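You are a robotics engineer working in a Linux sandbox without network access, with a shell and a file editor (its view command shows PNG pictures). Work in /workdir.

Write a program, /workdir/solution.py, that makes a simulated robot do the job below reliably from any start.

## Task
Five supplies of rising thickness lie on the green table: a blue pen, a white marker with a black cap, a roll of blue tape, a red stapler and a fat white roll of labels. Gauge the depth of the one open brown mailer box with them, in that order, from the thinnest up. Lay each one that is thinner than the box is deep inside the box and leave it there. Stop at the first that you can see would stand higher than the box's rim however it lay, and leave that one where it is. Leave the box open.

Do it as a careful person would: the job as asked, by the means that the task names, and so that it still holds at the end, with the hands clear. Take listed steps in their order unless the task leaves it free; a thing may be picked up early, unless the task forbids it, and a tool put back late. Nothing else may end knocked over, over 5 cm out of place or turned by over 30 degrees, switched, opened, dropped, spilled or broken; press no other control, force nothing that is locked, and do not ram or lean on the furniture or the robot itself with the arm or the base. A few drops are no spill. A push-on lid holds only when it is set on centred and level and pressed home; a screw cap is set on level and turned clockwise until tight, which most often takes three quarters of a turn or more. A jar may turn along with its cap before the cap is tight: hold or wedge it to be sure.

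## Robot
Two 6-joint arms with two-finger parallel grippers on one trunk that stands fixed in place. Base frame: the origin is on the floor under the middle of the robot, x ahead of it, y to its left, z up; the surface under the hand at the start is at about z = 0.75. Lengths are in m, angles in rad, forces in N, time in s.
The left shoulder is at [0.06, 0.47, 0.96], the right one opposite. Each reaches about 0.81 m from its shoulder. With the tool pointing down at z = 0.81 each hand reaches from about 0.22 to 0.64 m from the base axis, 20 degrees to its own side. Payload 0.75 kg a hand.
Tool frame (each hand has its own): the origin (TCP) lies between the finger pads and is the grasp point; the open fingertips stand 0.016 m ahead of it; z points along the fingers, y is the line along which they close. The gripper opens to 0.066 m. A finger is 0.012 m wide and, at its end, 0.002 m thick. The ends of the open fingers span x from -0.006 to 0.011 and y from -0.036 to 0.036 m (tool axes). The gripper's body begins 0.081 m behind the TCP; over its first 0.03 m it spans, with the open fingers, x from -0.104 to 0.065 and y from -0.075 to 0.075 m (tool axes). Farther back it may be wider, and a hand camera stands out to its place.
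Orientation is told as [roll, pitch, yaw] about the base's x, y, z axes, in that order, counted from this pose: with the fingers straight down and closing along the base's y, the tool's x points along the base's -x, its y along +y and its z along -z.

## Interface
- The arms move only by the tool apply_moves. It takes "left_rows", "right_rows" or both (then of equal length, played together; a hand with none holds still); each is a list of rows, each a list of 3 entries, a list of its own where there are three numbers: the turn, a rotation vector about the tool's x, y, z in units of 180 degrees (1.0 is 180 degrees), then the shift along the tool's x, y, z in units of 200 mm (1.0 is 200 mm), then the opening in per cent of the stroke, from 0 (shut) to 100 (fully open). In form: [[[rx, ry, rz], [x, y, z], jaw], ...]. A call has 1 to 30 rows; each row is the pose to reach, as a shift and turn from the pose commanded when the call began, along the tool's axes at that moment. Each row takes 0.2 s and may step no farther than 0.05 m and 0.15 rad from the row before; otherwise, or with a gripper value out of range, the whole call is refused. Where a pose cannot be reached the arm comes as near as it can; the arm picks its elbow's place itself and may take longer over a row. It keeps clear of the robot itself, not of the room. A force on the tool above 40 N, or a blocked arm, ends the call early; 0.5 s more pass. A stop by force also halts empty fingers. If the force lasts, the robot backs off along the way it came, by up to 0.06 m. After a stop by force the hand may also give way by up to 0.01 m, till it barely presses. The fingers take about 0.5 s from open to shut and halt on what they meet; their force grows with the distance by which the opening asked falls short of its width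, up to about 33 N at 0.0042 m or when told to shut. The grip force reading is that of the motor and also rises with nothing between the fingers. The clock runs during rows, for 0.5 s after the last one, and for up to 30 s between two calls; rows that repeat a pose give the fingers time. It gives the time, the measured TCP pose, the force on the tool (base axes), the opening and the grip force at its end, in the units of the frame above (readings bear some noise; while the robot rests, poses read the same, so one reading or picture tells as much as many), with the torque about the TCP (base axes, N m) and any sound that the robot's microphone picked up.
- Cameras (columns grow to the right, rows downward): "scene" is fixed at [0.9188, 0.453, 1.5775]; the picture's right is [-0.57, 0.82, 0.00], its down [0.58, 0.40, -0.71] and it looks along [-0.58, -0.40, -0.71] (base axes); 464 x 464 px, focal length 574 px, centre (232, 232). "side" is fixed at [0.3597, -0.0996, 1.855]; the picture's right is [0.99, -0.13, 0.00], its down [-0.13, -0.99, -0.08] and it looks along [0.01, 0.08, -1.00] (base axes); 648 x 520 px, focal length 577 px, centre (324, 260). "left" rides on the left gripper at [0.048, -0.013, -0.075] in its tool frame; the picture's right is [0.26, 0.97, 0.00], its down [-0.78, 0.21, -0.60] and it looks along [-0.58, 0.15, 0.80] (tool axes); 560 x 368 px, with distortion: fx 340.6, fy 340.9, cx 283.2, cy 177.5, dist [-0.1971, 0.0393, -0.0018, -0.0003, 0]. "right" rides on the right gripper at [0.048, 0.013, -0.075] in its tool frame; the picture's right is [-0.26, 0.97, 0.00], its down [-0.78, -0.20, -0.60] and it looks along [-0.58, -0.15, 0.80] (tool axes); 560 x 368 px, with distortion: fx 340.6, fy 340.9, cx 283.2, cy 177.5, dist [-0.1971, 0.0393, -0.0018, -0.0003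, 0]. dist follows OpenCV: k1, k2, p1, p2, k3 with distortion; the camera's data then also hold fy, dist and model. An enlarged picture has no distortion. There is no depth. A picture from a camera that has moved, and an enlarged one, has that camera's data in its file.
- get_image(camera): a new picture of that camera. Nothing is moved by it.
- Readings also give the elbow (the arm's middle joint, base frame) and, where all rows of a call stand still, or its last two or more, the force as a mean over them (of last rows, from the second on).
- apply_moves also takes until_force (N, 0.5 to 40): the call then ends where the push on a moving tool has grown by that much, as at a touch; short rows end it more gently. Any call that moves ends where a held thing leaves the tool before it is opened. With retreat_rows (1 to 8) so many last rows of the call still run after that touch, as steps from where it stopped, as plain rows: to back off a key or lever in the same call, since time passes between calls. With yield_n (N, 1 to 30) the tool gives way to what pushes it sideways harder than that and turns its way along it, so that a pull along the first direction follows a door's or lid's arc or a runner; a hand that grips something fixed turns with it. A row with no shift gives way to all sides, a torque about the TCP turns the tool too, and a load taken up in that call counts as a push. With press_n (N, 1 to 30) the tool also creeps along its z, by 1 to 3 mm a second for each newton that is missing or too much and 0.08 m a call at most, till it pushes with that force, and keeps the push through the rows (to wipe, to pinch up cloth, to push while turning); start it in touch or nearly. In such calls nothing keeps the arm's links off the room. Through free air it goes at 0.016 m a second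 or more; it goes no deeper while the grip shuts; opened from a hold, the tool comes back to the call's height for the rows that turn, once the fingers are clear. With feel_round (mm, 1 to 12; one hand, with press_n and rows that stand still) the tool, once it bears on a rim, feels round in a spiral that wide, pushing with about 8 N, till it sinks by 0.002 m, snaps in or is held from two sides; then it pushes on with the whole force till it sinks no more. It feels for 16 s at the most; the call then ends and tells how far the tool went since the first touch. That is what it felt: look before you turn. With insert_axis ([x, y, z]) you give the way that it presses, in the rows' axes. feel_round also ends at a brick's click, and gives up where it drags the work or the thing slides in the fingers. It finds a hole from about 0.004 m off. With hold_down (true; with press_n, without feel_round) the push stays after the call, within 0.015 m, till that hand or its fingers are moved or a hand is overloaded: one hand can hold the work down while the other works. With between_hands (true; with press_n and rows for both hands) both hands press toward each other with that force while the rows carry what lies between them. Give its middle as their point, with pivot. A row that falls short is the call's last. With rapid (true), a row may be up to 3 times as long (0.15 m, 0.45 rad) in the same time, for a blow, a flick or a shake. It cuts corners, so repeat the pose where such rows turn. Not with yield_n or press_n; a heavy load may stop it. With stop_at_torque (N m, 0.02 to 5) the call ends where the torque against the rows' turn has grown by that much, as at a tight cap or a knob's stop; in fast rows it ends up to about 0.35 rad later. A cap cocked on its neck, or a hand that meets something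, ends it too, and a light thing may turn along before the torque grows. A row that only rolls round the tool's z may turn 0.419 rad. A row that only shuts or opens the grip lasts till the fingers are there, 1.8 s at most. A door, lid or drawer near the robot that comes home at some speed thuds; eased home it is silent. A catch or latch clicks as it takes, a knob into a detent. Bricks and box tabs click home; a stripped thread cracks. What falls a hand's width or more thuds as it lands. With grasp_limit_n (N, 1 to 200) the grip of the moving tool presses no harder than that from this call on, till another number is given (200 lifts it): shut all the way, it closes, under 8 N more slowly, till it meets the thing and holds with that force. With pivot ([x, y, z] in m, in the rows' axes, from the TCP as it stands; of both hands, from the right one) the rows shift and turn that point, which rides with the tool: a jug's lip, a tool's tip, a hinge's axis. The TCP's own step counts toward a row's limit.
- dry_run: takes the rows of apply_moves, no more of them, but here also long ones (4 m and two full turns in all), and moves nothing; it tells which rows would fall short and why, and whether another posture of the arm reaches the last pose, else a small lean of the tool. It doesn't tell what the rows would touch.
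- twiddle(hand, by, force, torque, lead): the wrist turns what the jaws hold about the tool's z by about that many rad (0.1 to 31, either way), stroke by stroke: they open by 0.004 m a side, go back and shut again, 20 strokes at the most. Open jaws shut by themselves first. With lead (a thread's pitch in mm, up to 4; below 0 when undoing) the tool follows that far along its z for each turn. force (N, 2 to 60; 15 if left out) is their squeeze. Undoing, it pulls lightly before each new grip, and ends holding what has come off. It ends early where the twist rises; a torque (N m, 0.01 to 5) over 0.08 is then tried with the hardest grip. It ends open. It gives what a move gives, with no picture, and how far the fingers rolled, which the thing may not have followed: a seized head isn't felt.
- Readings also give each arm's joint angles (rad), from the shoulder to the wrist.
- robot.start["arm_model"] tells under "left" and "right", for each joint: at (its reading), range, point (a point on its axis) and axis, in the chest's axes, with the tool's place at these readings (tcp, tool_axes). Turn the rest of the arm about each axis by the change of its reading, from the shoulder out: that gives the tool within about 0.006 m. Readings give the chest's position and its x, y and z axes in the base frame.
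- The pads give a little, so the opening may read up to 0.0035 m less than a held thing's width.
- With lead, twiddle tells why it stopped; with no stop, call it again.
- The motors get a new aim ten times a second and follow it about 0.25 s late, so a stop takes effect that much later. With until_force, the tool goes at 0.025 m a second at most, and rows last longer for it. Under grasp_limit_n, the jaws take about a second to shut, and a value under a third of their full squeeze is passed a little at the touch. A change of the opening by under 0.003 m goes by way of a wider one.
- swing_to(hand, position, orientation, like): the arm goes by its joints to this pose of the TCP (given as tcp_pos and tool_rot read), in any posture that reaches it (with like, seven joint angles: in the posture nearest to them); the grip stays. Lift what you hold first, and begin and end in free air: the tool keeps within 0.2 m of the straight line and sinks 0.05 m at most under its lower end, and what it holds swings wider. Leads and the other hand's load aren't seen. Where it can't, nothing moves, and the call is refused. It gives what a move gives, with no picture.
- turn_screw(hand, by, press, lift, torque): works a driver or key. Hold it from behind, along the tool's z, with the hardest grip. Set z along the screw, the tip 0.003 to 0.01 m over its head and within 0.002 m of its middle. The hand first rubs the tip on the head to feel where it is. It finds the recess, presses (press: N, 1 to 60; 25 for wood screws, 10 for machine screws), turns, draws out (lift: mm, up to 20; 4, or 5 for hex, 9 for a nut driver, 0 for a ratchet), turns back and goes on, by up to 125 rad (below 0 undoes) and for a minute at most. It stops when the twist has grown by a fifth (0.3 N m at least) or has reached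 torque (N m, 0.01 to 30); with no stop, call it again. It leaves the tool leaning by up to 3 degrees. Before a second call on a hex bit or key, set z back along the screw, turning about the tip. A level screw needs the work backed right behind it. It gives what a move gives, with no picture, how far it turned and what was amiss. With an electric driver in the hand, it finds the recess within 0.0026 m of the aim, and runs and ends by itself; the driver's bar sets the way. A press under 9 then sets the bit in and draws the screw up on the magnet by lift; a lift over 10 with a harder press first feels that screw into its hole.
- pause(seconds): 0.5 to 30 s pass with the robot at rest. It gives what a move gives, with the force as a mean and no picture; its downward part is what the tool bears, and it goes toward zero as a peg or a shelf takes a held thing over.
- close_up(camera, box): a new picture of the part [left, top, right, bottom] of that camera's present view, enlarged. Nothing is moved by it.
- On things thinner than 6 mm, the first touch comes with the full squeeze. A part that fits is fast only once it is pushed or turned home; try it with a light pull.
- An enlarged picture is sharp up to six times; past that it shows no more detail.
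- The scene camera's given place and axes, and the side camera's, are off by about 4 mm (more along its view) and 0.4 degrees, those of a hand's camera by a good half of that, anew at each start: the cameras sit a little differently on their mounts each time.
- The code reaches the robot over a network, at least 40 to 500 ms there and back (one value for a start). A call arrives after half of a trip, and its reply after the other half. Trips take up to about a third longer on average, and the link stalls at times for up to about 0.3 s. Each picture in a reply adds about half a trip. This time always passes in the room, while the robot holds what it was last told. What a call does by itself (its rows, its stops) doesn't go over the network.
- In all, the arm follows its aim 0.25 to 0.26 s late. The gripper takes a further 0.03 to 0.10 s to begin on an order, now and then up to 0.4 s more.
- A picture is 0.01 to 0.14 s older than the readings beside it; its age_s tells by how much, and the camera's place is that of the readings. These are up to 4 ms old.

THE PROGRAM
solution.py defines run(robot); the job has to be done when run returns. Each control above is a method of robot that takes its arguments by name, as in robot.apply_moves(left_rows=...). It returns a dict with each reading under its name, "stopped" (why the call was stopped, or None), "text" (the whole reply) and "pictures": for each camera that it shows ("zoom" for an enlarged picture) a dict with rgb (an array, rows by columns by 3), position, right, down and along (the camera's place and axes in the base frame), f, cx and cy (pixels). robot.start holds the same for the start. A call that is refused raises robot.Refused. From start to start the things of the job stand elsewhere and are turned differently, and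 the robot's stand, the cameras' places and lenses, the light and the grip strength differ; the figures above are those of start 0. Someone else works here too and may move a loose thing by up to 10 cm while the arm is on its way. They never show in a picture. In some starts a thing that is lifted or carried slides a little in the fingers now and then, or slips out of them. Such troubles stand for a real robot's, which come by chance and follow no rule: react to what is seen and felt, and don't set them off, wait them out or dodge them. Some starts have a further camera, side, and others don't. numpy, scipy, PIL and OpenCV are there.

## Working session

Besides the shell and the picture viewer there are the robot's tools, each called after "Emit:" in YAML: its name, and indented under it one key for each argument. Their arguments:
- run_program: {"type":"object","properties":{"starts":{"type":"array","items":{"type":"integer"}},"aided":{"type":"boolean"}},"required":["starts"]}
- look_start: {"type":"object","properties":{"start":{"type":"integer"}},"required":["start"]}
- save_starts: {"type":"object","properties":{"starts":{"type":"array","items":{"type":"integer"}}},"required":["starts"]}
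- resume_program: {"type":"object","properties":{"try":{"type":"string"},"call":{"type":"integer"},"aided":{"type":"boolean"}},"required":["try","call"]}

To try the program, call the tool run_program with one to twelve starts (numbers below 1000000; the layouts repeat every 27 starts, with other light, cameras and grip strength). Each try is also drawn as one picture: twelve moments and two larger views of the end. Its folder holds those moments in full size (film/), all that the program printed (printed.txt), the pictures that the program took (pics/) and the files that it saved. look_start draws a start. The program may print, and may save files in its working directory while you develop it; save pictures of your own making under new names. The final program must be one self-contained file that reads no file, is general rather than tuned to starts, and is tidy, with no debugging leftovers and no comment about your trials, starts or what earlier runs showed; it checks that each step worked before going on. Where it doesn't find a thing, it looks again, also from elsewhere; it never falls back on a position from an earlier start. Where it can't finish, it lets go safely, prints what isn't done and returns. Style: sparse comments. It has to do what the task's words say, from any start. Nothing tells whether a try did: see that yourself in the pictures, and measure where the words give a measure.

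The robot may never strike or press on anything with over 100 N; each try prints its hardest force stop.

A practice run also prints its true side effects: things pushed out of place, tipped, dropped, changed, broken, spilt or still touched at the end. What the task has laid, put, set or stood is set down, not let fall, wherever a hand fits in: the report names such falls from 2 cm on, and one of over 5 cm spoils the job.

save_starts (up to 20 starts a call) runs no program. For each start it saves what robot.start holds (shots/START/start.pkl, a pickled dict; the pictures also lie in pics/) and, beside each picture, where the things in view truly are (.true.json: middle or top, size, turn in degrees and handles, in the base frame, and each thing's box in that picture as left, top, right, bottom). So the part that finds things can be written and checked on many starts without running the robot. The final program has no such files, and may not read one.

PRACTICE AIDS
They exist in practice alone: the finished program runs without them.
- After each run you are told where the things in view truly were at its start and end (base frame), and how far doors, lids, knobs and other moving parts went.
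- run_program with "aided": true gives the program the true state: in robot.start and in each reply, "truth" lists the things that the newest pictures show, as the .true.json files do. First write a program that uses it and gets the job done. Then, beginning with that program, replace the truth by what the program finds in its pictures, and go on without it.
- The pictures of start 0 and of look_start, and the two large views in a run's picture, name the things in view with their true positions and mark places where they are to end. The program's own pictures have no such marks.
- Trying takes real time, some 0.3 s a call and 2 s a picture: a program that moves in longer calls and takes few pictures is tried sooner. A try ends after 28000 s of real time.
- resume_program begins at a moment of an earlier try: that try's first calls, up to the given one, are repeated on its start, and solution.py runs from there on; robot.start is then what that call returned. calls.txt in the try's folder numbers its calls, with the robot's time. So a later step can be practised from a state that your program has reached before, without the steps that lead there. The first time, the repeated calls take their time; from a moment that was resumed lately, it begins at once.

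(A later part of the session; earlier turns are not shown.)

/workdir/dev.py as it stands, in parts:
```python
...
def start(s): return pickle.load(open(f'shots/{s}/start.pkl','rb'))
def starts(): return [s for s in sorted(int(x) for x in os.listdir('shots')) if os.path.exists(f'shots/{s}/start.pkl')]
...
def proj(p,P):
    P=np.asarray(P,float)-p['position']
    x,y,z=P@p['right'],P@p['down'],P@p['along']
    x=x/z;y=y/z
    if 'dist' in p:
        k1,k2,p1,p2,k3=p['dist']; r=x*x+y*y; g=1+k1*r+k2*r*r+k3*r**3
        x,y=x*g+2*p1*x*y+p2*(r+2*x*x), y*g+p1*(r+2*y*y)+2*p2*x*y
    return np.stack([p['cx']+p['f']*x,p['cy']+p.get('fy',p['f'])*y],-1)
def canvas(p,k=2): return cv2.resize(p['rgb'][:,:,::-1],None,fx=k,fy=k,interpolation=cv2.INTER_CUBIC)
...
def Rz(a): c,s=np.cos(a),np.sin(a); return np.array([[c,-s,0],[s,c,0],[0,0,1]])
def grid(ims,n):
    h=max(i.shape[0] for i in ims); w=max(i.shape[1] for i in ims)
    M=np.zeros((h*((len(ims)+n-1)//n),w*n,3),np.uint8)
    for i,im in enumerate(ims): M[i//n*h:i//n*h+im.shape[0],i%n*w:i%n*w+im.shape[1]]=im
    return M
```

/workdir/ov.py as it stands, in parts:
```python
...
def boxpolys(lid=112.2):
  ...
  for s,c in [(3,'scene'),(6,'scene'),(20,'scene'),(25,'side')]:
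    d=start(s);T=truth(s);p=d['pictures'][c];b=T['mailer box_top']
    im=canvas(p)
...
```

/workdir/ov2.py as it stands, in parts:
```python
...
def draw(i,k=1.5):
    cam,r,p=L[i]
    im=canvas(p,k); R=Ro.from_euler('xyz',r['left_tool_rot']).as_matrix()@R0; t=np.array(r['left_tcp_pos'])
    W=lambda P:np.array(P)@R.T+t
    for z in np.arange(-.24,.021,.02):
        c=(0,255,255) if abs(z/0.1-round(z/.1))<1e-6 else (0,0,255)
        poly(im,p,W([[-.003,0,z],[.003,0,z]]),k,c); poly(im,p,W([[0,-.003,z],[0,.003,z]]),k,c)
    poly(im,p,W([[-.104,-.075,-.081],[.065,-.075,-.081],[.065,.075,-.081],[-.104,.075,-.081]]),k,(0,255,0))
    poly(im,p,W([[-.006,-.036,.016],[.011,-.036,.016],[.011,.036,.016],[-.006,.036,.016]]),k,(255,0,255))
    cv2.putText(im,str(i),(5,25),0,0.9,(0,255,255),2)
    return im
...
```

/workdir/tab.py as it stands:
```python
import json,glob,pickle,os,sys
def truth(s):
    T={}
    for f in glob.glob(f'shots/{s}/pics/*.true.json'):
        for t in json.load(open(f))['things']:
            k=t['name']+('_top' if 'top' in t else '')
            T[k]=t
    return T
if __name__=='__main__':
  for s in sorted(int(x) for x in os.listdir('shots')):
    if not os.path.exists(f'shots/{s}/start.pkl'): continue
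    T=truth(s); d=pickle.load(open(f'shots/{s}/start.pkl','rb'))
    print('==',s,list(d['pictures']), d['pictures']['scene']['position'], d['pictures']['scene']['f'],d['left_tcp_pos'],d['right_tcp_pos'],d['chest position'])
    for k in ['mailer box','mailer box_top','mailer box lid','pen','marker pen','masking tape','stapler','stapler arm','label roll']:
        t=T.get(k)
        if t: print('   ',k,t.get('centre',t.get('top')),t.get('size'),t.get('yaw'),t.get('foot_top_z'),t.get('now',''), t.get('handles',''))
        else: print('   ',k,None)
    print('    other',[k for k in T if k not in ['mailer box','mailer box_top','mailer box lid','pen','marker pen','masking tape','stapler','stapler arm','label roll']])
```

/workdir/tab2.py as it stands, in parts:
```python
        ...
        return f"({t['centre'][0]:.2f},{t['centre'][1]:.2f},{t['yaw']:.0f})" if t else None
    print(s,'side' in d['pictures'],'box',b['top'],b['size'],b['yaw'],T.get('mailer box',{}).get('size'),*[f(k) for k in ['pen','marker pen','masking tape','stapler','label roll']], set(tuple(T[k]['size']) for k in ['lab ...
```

View /workdir/v/a.png

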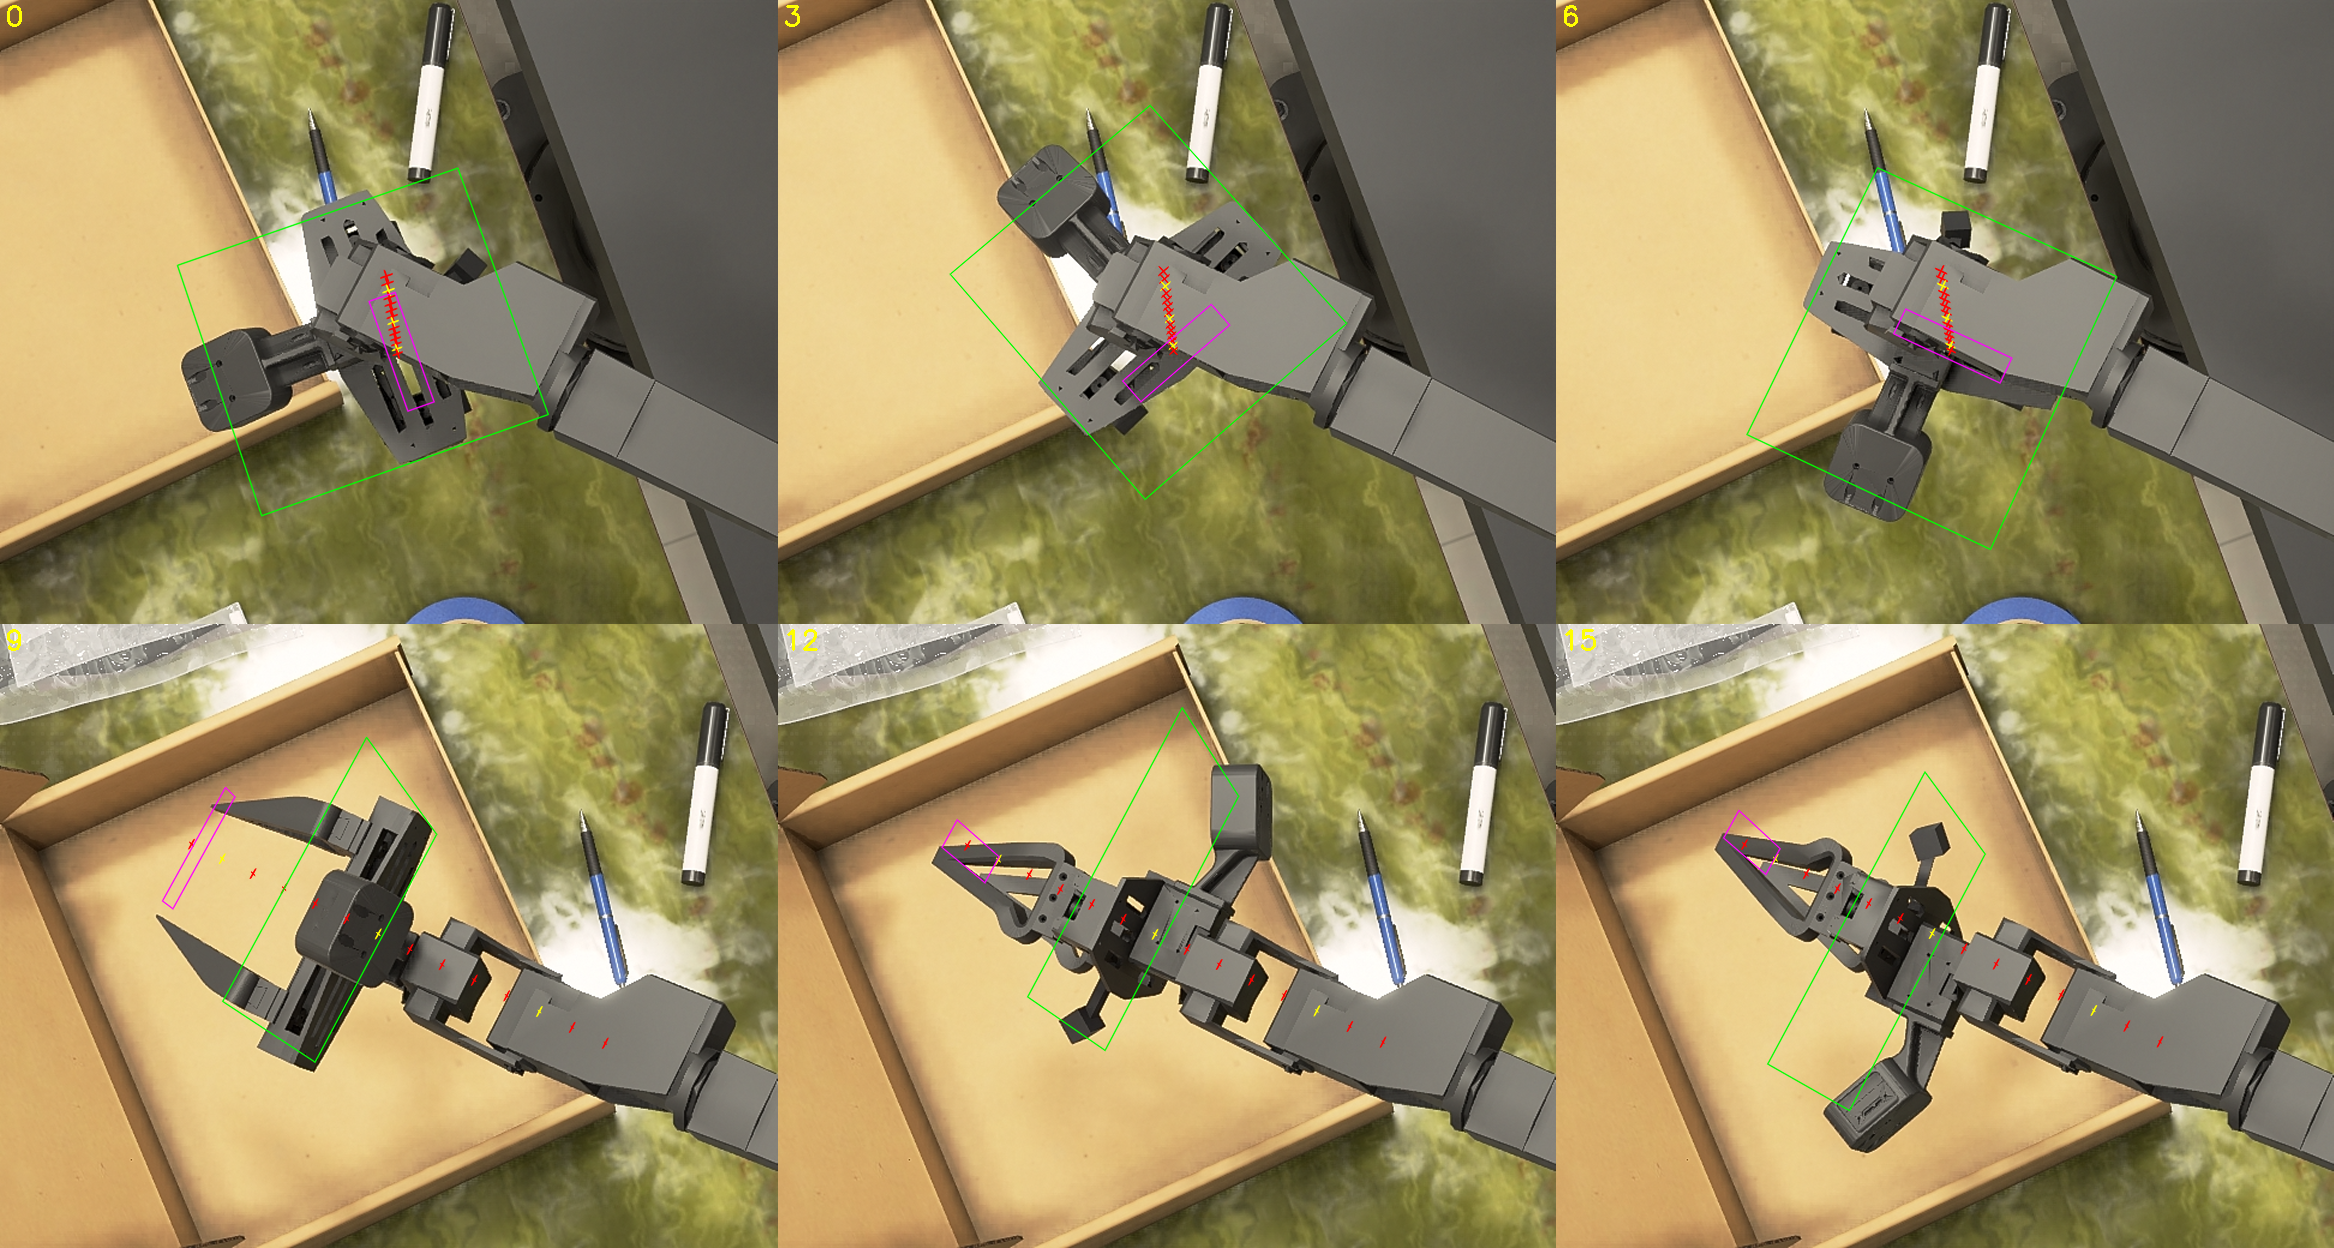

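View /workdir/v/b.png

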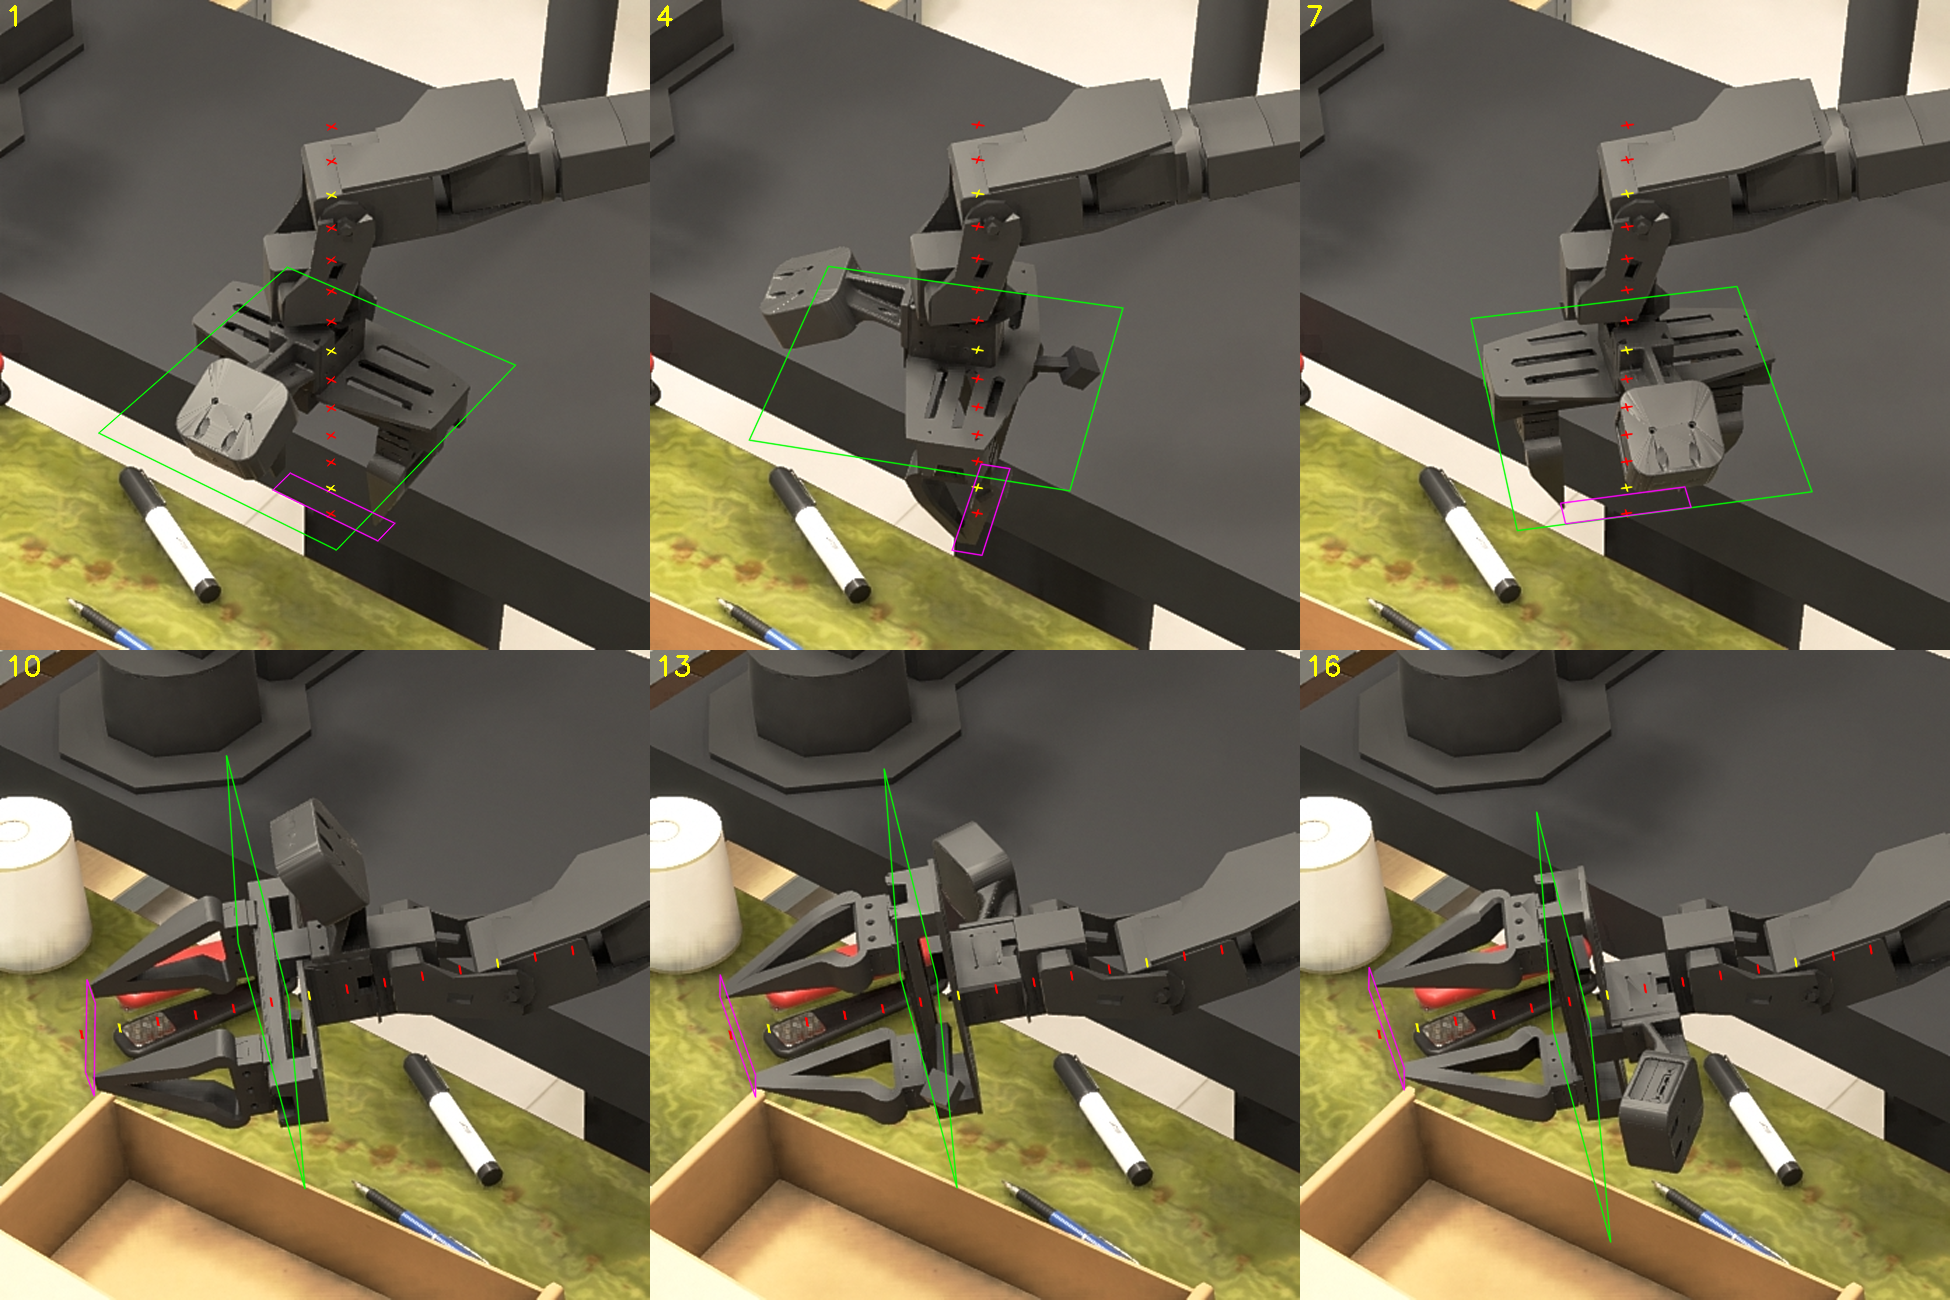

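View /workdir/v/c.png

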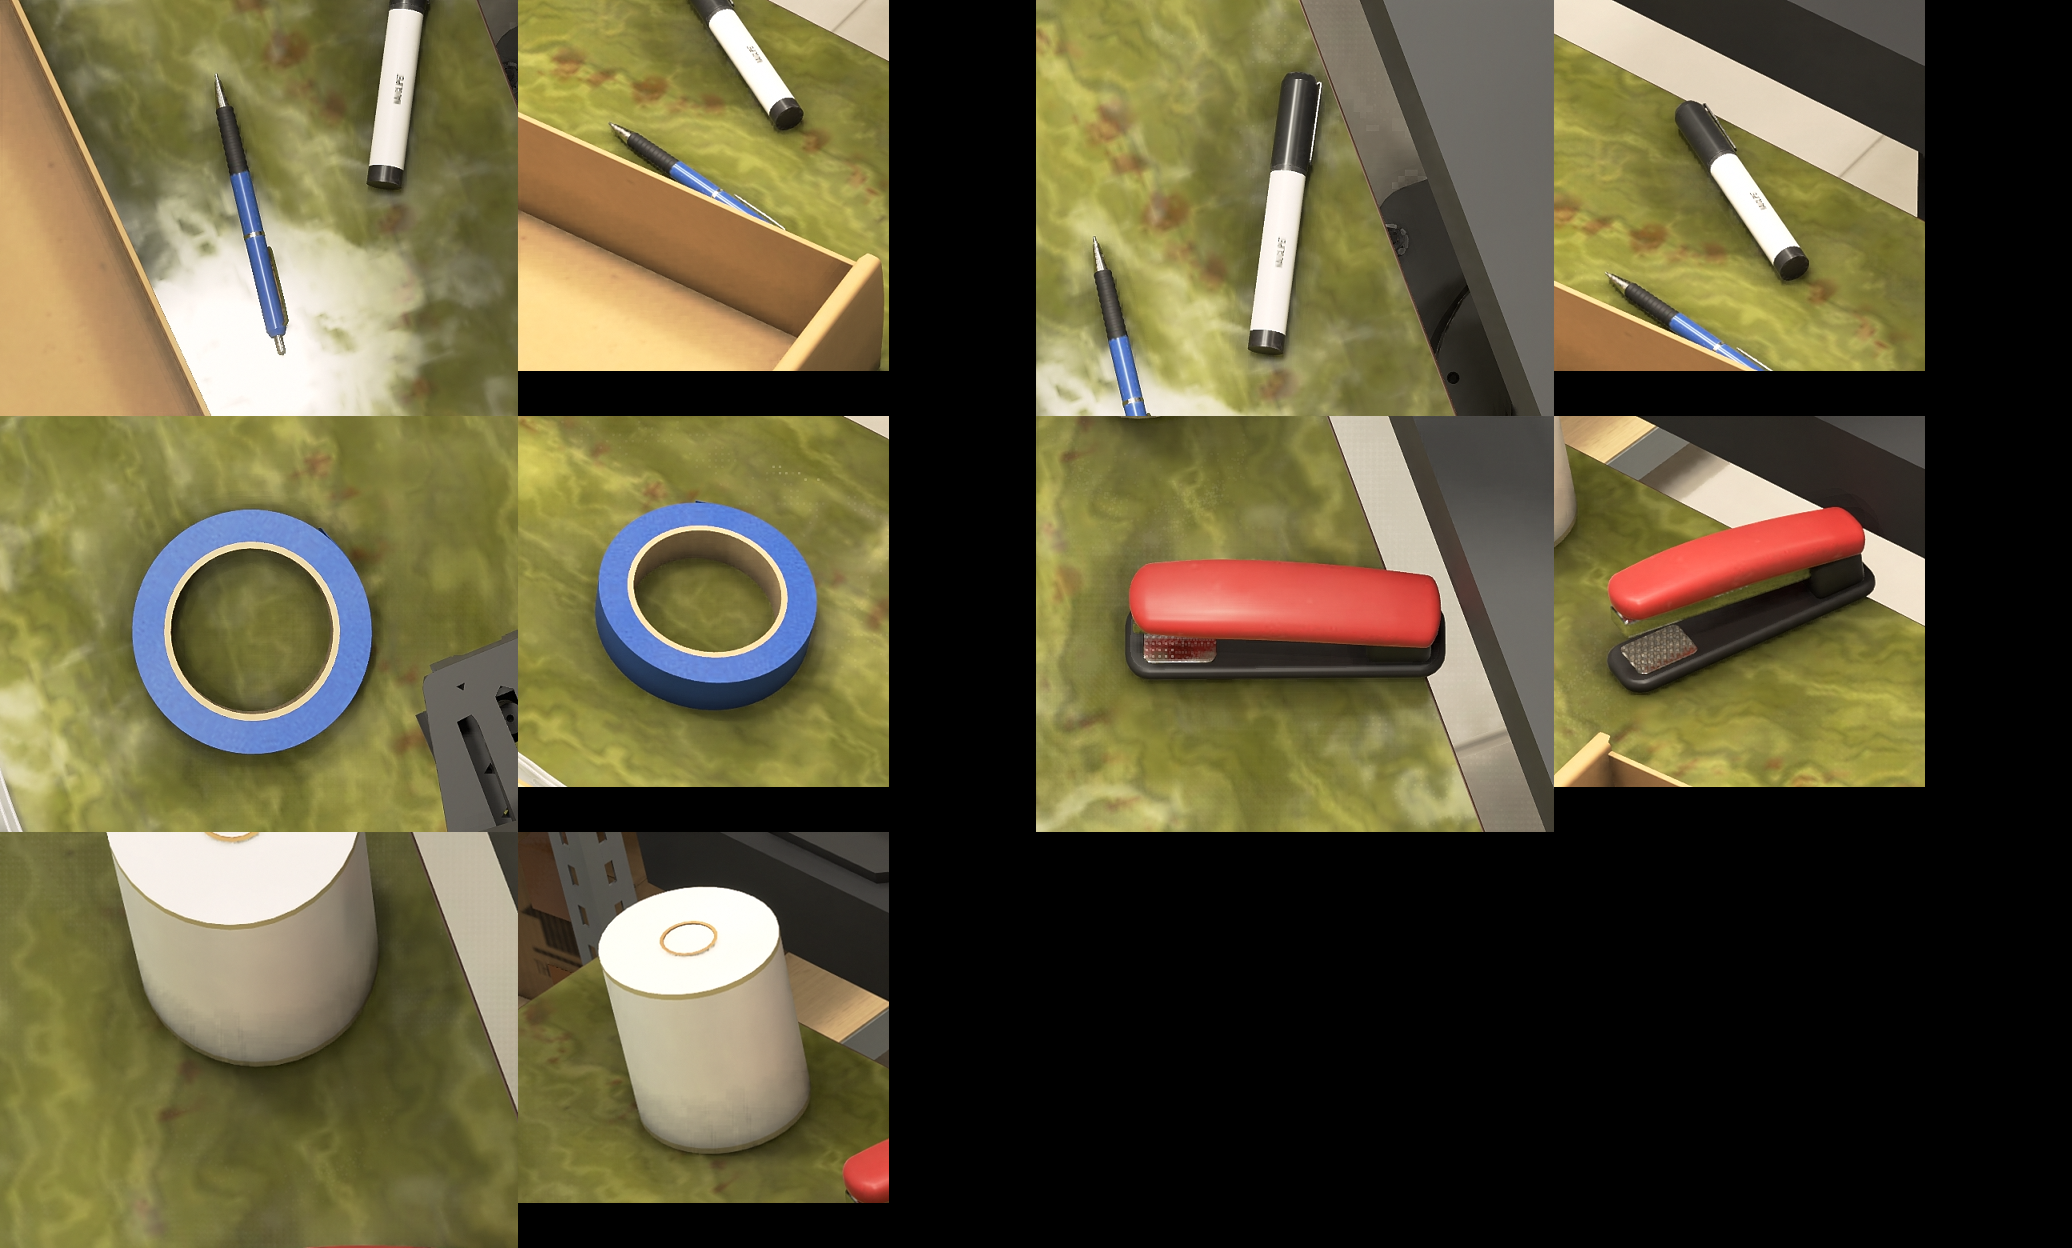

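```bash
cd /workdir; cat > ov3.py <<'E'
from ov import *
ims=[]
for s in [0,1,4,7,10,13,15,16]:
  for c in ['left','right']:
    d=start(s);T=truth(s);p=d['pictures'][c];b=T['mailer box_top']
    im=canvas(p,1)
    def pl(P,col):
        P=np.array(P); Q=np.concatenate([np.linspace(P[i],P[(i+1)%len(P)],12) for i in range(len(P))])
        V=Q-p['position']; ok=(V@p['along'])/np.linalg.norm(V,axis=1)>0.6
        for u in proj(p,Q[ok]): cv2.circle(im,(int(u[0]),int(u[1])),1,col,-1)
    for P in boxpolys()[1:3]: pl(P@Rz(np.radians(b['yaw'])).T+[*b['top'][:2],0],(0,0,255))
    for k in ['pen','marker pen','stapler']:
        t=T[k]; a,b_=t['size'][0]/2,t['size'][1]/2
        pl(np.array([[a,b_,0],[a,-b_,0],[-a,-b_,0],[-a,b_,0]])@Rz(np.radians(t['yaw'])).T+[*t['centre'][:2],.755],(255,0,255))
    t=T['masking tape']; an=np.linspace(0,6.28,8)
    pl(np.c_[.056*np.cos(an),.056*np.sin(an),0*an]+[*t['centre'][:2],.775],(255,0,255))
    cv2.putText(im,f'{s}{c}',(5,25),0,0.9,(0,255,255),2)
    ims.append(im)
cv2.imwrite('v/a.png',grid(ims,4))
E
python3 ov3.py
```

```text
(no output)
```

View /workdir/v/a.png

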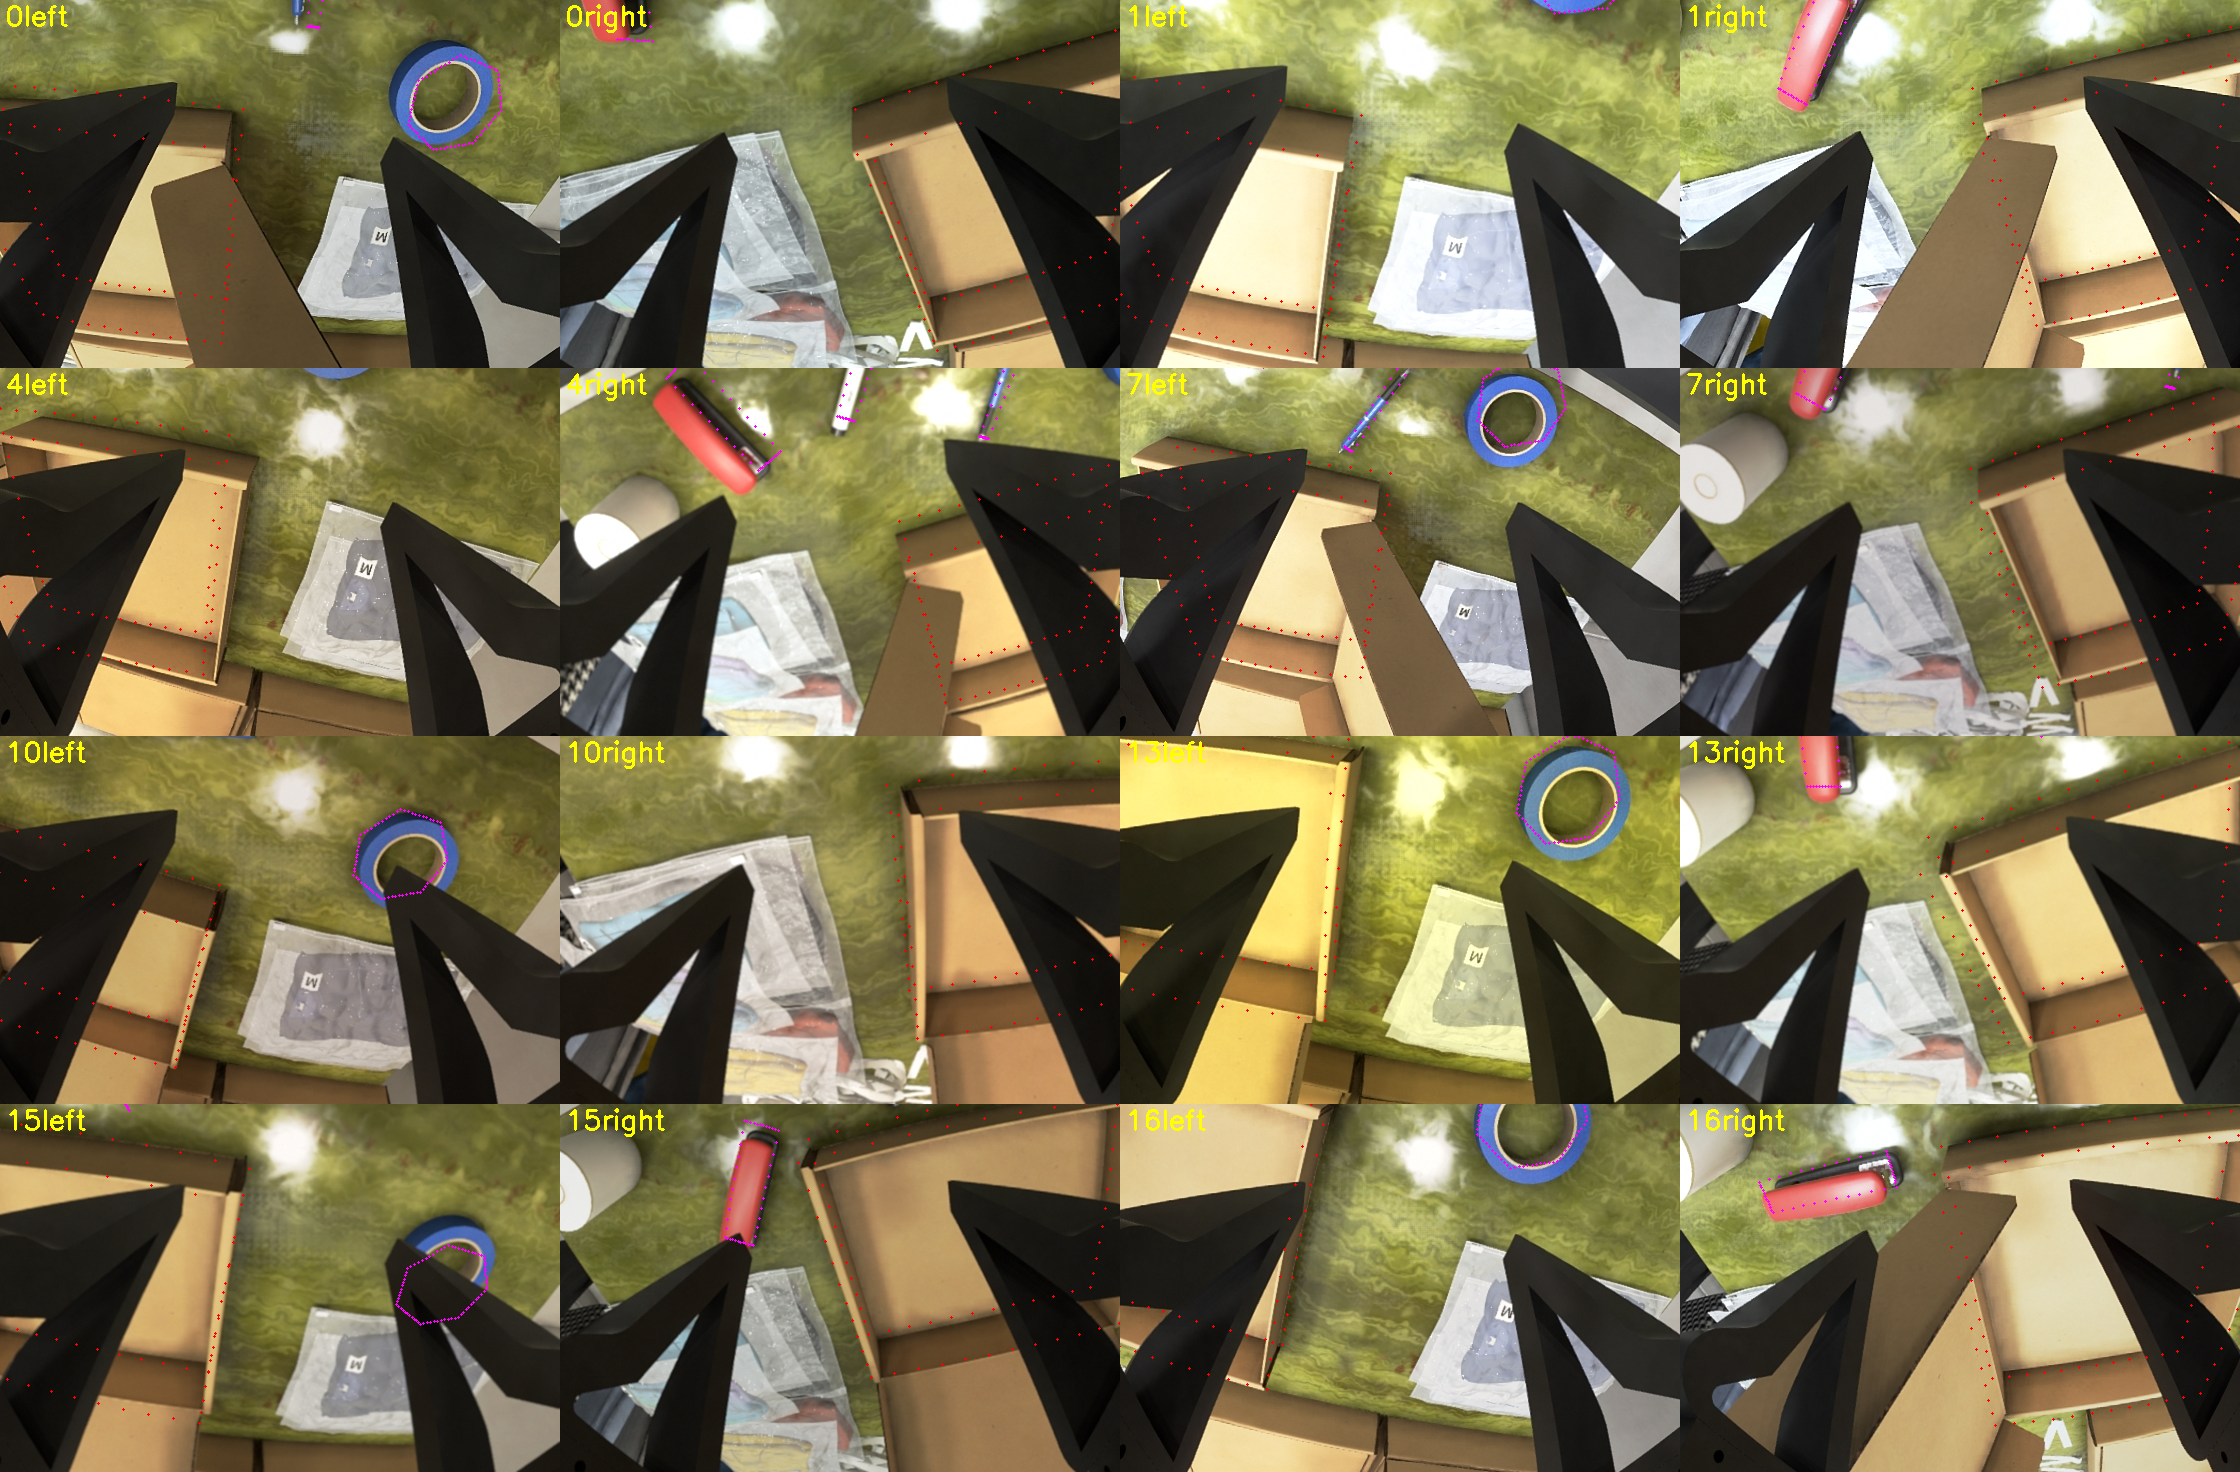

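```bash
cd /workdir; mkdir -p src; cat > src/a_kin.py <<'E'
import math

import cv2
import numpy as np
from scipy import ndimage
from scipy.optimize import least_squares
from scipy.spatial.transform import Rotation

TABLE = 0.75
UP = np.array([0.0, 0.0, 1.0])
DOWN = np.diag([-1.0, 1.0, -1.0])


def turn(axis, angle):
    angle = np.asarray(angle, float)
    i, j = (axis + 1) % 3, (axis + 2) % 3
    R = np.zeros(angle.shape + (3, 3))
    R[..., axis, axis] = 1
    R[..., i, i] = R[..., j, j] = np.cos(angle)
    R[..., j, i] = np.sin(angle)
    R[..., i, j] = -R[..., j, i]
    return R


def rotvec(R):
    return Rotation.from_matrix(R).as_rotvec()


def rotmat(v):
    return Rotation.from_rotvec(v).as_matrix()


def wrap(angle, period=2 * math.pi):
    return (angle + period / 2) % period - period / 2


def norm(v):
    return np.linalg.norm(v, axis=-1)


def apply(R, v):
    return np.einsum("...ij,...j->...i", R, v)


# ---------------------------------------------------------------- arms

SIDE = {"left": 1, "right": -1}
UPPER, FORE, HAND, CRANK = 0.3058, 0.3, 0.1998, 0.196
TIP, STROKE = 0.016, 0.066
FLANGE = np.array([[0.0, 0, 1], [0, 1, 0], [-1, 0, 0]])
Q_LOW = np.array([-2.2, -1.2, 0.42, -2.2, 0.3, -2.9])
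Q_HIGH = np.array([2.2, 1.19, 2.75, 2.2, 2.05, 2.9])


def shoulder(hand):
    return np.array([0.06, 0.47 * SIDE[hand], 0.96])


def forward(hand, q):
    """Tool position and axes, elbow and wrist for joint angles q."""
    a, s, e, r, w, t = np.moveaxis(np.asarray(q, float), -1, 0)
    heading = turn(2, a)
    elbow = shoulder(hand) + UPPER * (heading @ turn(1, s + CRANK))[..., 2]
    fore = heading @ turn(1, s + e - math.pi / 2)
    wrist = elbow + FORE * fore[..., 0]
    R = fore @ turn(0, r) @ turn(1, w) @ turn(0, t) @ FLANGE
    return wrist + HAND * R[..., 2], R, elbow, wrist


def inverse(hand, p, R):
    """Elbow-up joint angles for a tool pose, and whether they are usable."""
    d = p - HAND * R[..., 2] - shoulder(hand)
    a = np.arctan2(d[..., 1], d[..., 0])
    length = norm(d)
    bend = np.arccos(np.clip((length ** 2 - UPPER ** 2 - FORE ** 2) / (2 * UPPER * FORE), -1, 1))
    s = (np.arctan2(norm(d[..., :2]), d[..., 2]) - CRANK
         - np.arctan2(FORE * np.sin(bend), UPPER + FORE * np.cos(bend)))
    e = bend + CRANK
    M = np.swapaxes(turn(2, a) @ turn(1, s + e - math.pi / 2), -1, -2) @ R @ FLANGE.T
    q = np.stack([a, s, e, np.arctan2(M[..., 1, 0], -M[..., 2, 0]),
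                  np.arccos(np.clip(M[..., 0, 0], -1, 1)),
                  np.arctan2(M[..., 0, 1], M[..., 0, 2])], -1)
    return q, np.all((q > Q_LOW) & (q < Q_HIGH), -1)


def tool_spheres(hand, gap):
    """Rows of x, y, z, radius in the tool frame; the fingers come first."""
    balls = []
    for s in (-1, 1):
        for x0, x1, z, r in ((-0.003, 0.008, 0.013, 0.003), (-0.006, 0.01, 0.001, 0.006),
                             (-0.011, 0.014, -0.015, 0.01), (-0.016, 0.018, -0.036, 0.015),
                             (-0.008, 0.008, -0.06, 0.016)):
            balls += [(x, s * (gap / 2 + min(r, 0.015)), z, r) for x in (x0, x1)]
    for s in (-1, 1):
        for x, y in ((0.009, 0.063), (0.015, 0.04), (0.02, 0.014)):
            balls += [(k * x, s * y, -0.087, 0.018) for k in (-1, 1)]
        balls += [(-0.107, s * 0.008, -0.116, 0.022), (-0.085, s * 0.008, -0.13, 0.022)]
    balls += [(0.056, -0.015 * SIDE[hand], -0.084, 0.014), (-0.05, 0, -0.128, 0.017),
              (0, 0, -0.115, 0.033), (0, 0, -0.15, 0.039), (0, 0, -0.178, 0.036), (0, 0, -0.2, 0.039)]
    return np.array(balls)


FORE_SPHERES = np.array([(0.1, 0.037), (0.2, 0.042), (0.29, 0.044), (0.4, 0.028), (0.5, 0.028),
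                         (0.6, 0.028), (0.7, 0.03), (0.8, 0.04), (0.9, 0.048), (1.0, 0.055)])
UPPER_SPHERES = np.array([(0.15, 0.05), (0.33, 0.04), (0.5, 0.04)])


def arm_spheres(hand, q, tool):
    p, R, elbow, wrist = forward(hand, q)
    centres = np.concatenate([
        p[:, None] + tool[:, :3] @ np.swapaxes(R, 1, 2),
        wrist[:, None] + FORE_SPHERES[:, :1] * (elbow - wrist)[:, None],
        elbow[:, None] + UPPER_SPHERES[:, :1] * (shoulder(hand) - elbow)[:, None]], 1)
    return centres, np.concatenate([tool[:, 3], FORE_SPHERES[:, 1], UPPER_SPHERES[:, 1]])


def joints_of(reading, hand):
    a, s, _, e, r, w, t = reading[hand + "_joint angles"]
    k = -SIDE[hand]
    return np.array([k * a, s, e, k * r, w, k * t])


def pose_of(reading, hand):
    R = Rotation.from_euler("xyz", reading[hand + "_tool_rot"]).as_matrix() @ DOWN
    return np.array(reading[hand + "_tcp_pos"]), R
E
cat > ov4.py <<'E'
from dev import *
exec(open('src/a_kin.py').read())
L=pickle.load(open('runs/004_start13/log.pkl','rb'))
for s in starts()[:6]:
    d=start(s)
    for h in SIDE:
        q=joints_of(d,h); p,R,e,w=forward(h,q); p2,R2=pose_of(d,h)
        print(np.round(p-p2,4),np.round(rotvec(R@R2.T),4),np.round(e-d[h+'_elbow'],4),np.round(inverse(h,p2,R2)[0]-q,3))
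def draw(i,k=1.5,off=0):
    cam,r,p=L[i]
    im=canvas(p,k); q=joints_of(r,'left'); 
    if i==9: print(forward('left',q)[0]-r['left_tcp_pos'])
    C,rad=arm_spheres('left',q[None],tool_spheres('left',.066)); C=C[0]+off
    for c,ra in zip(C,rad):
        u=proj(p,c)*k; cv2.circle(im,(int(u[0]),int(u[1])),int(ra*p['f']*k/((c-p['position'])@p['along'])),(0,0,255),1)
    return im
cv2.imwrite('v/a.png',grid([draw(i,1.2,np.array([0.008,0.002,0])) for i in [0,6,9,12,15,11]]+[draw(i,1.3) for i in [1,10,13]],3))
E
python3 ov4.py
```

```text
[0.     0.     0.0003] [-0.0027 -0.0002 -0.0008] [-0.001   0.0015 -0.    ] [-0.001  0.002 -0.001  0.002  0.002 -0.002]
[ 0.0003 -0.0002 -0.0005] [-0.0025  0.0003  0.001 ] [ 0.0007  0.0003 -0.0019] [ 0.    -0.002  0.001  0.002 -0.001  0.001]
[-0.0002  0.0004 -0.0005] [0.0015 0.0017 0.001 ] [ 0.      0.0026 -0.    ] [-0.    -0.    -0.002  0.    -0.001  0.001]
[-0.0001 -0.0002 -0.0002] [-0.0004  0.0021  0.0009] [-0.002  -0.      0.0002] [ 0.001 -0.001  0.    -0.001 -0.001  0.002]
[-0.0006 -0.0001  0.0001] [-0.0004  0.0015 -0.0003] [-0.0011  0.0007 -0.0003] [ 0.001  0.    -0.     0.002 -0.001  0.001]
[-0.     -0.0003 -0.    ] [0.0002 0.0011 0.0001] [ 0.002  -0.0009 -0.0001] [ 0.001  0.    -0.001 -0.001 -0.     0.001]
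[-0.0001  0.0001 -0.0001] [ 0.0001  0.0014 -0.0009] [ 0.0002  0.0015 -0.0012] [-0.001  0.    -0.     0.001 -0.001 -0.001]
[-0.0001 -0.      0.0003] [0.0003 0.0016 0.002 ] [0.001  0.0002 0.0006] [ 0.001 -0.     0.001 -0.002 -0.001  0.003]
[-0.0002  0.0001 -0.0007] [0.0008 0.002  0.001 ] [-0.0019  0.001  -0.    ] [-0.    -0.001 -0.001  0.    -0.     0.001]
[ 0.0002 -0.      0.0002] [ 0.0003 -0.0005  0.002 ] [-0.0003  0.0034 -0.0022] [ 0.     0.     0.     0.    -0.     0.002]
[-0.0004  0.0001  0.0002] [-0.0003 -0.0017 -0.002 ] [ 0.0038 -0.0007  0.0003] [ 0.001  0.002 -0.002 -0.001  0.001 -0.001]
[ 0.0001 -0.      0.0003] [ 0.0015 -0.0011 -0.0001] [-0.0007  0.0008  0.0013] [ 0.     0.001 -0.    -0.     0.001  0.   ]
[-6.79137783e-05 -3.30672592e-05 -3.91684457e-05]
```

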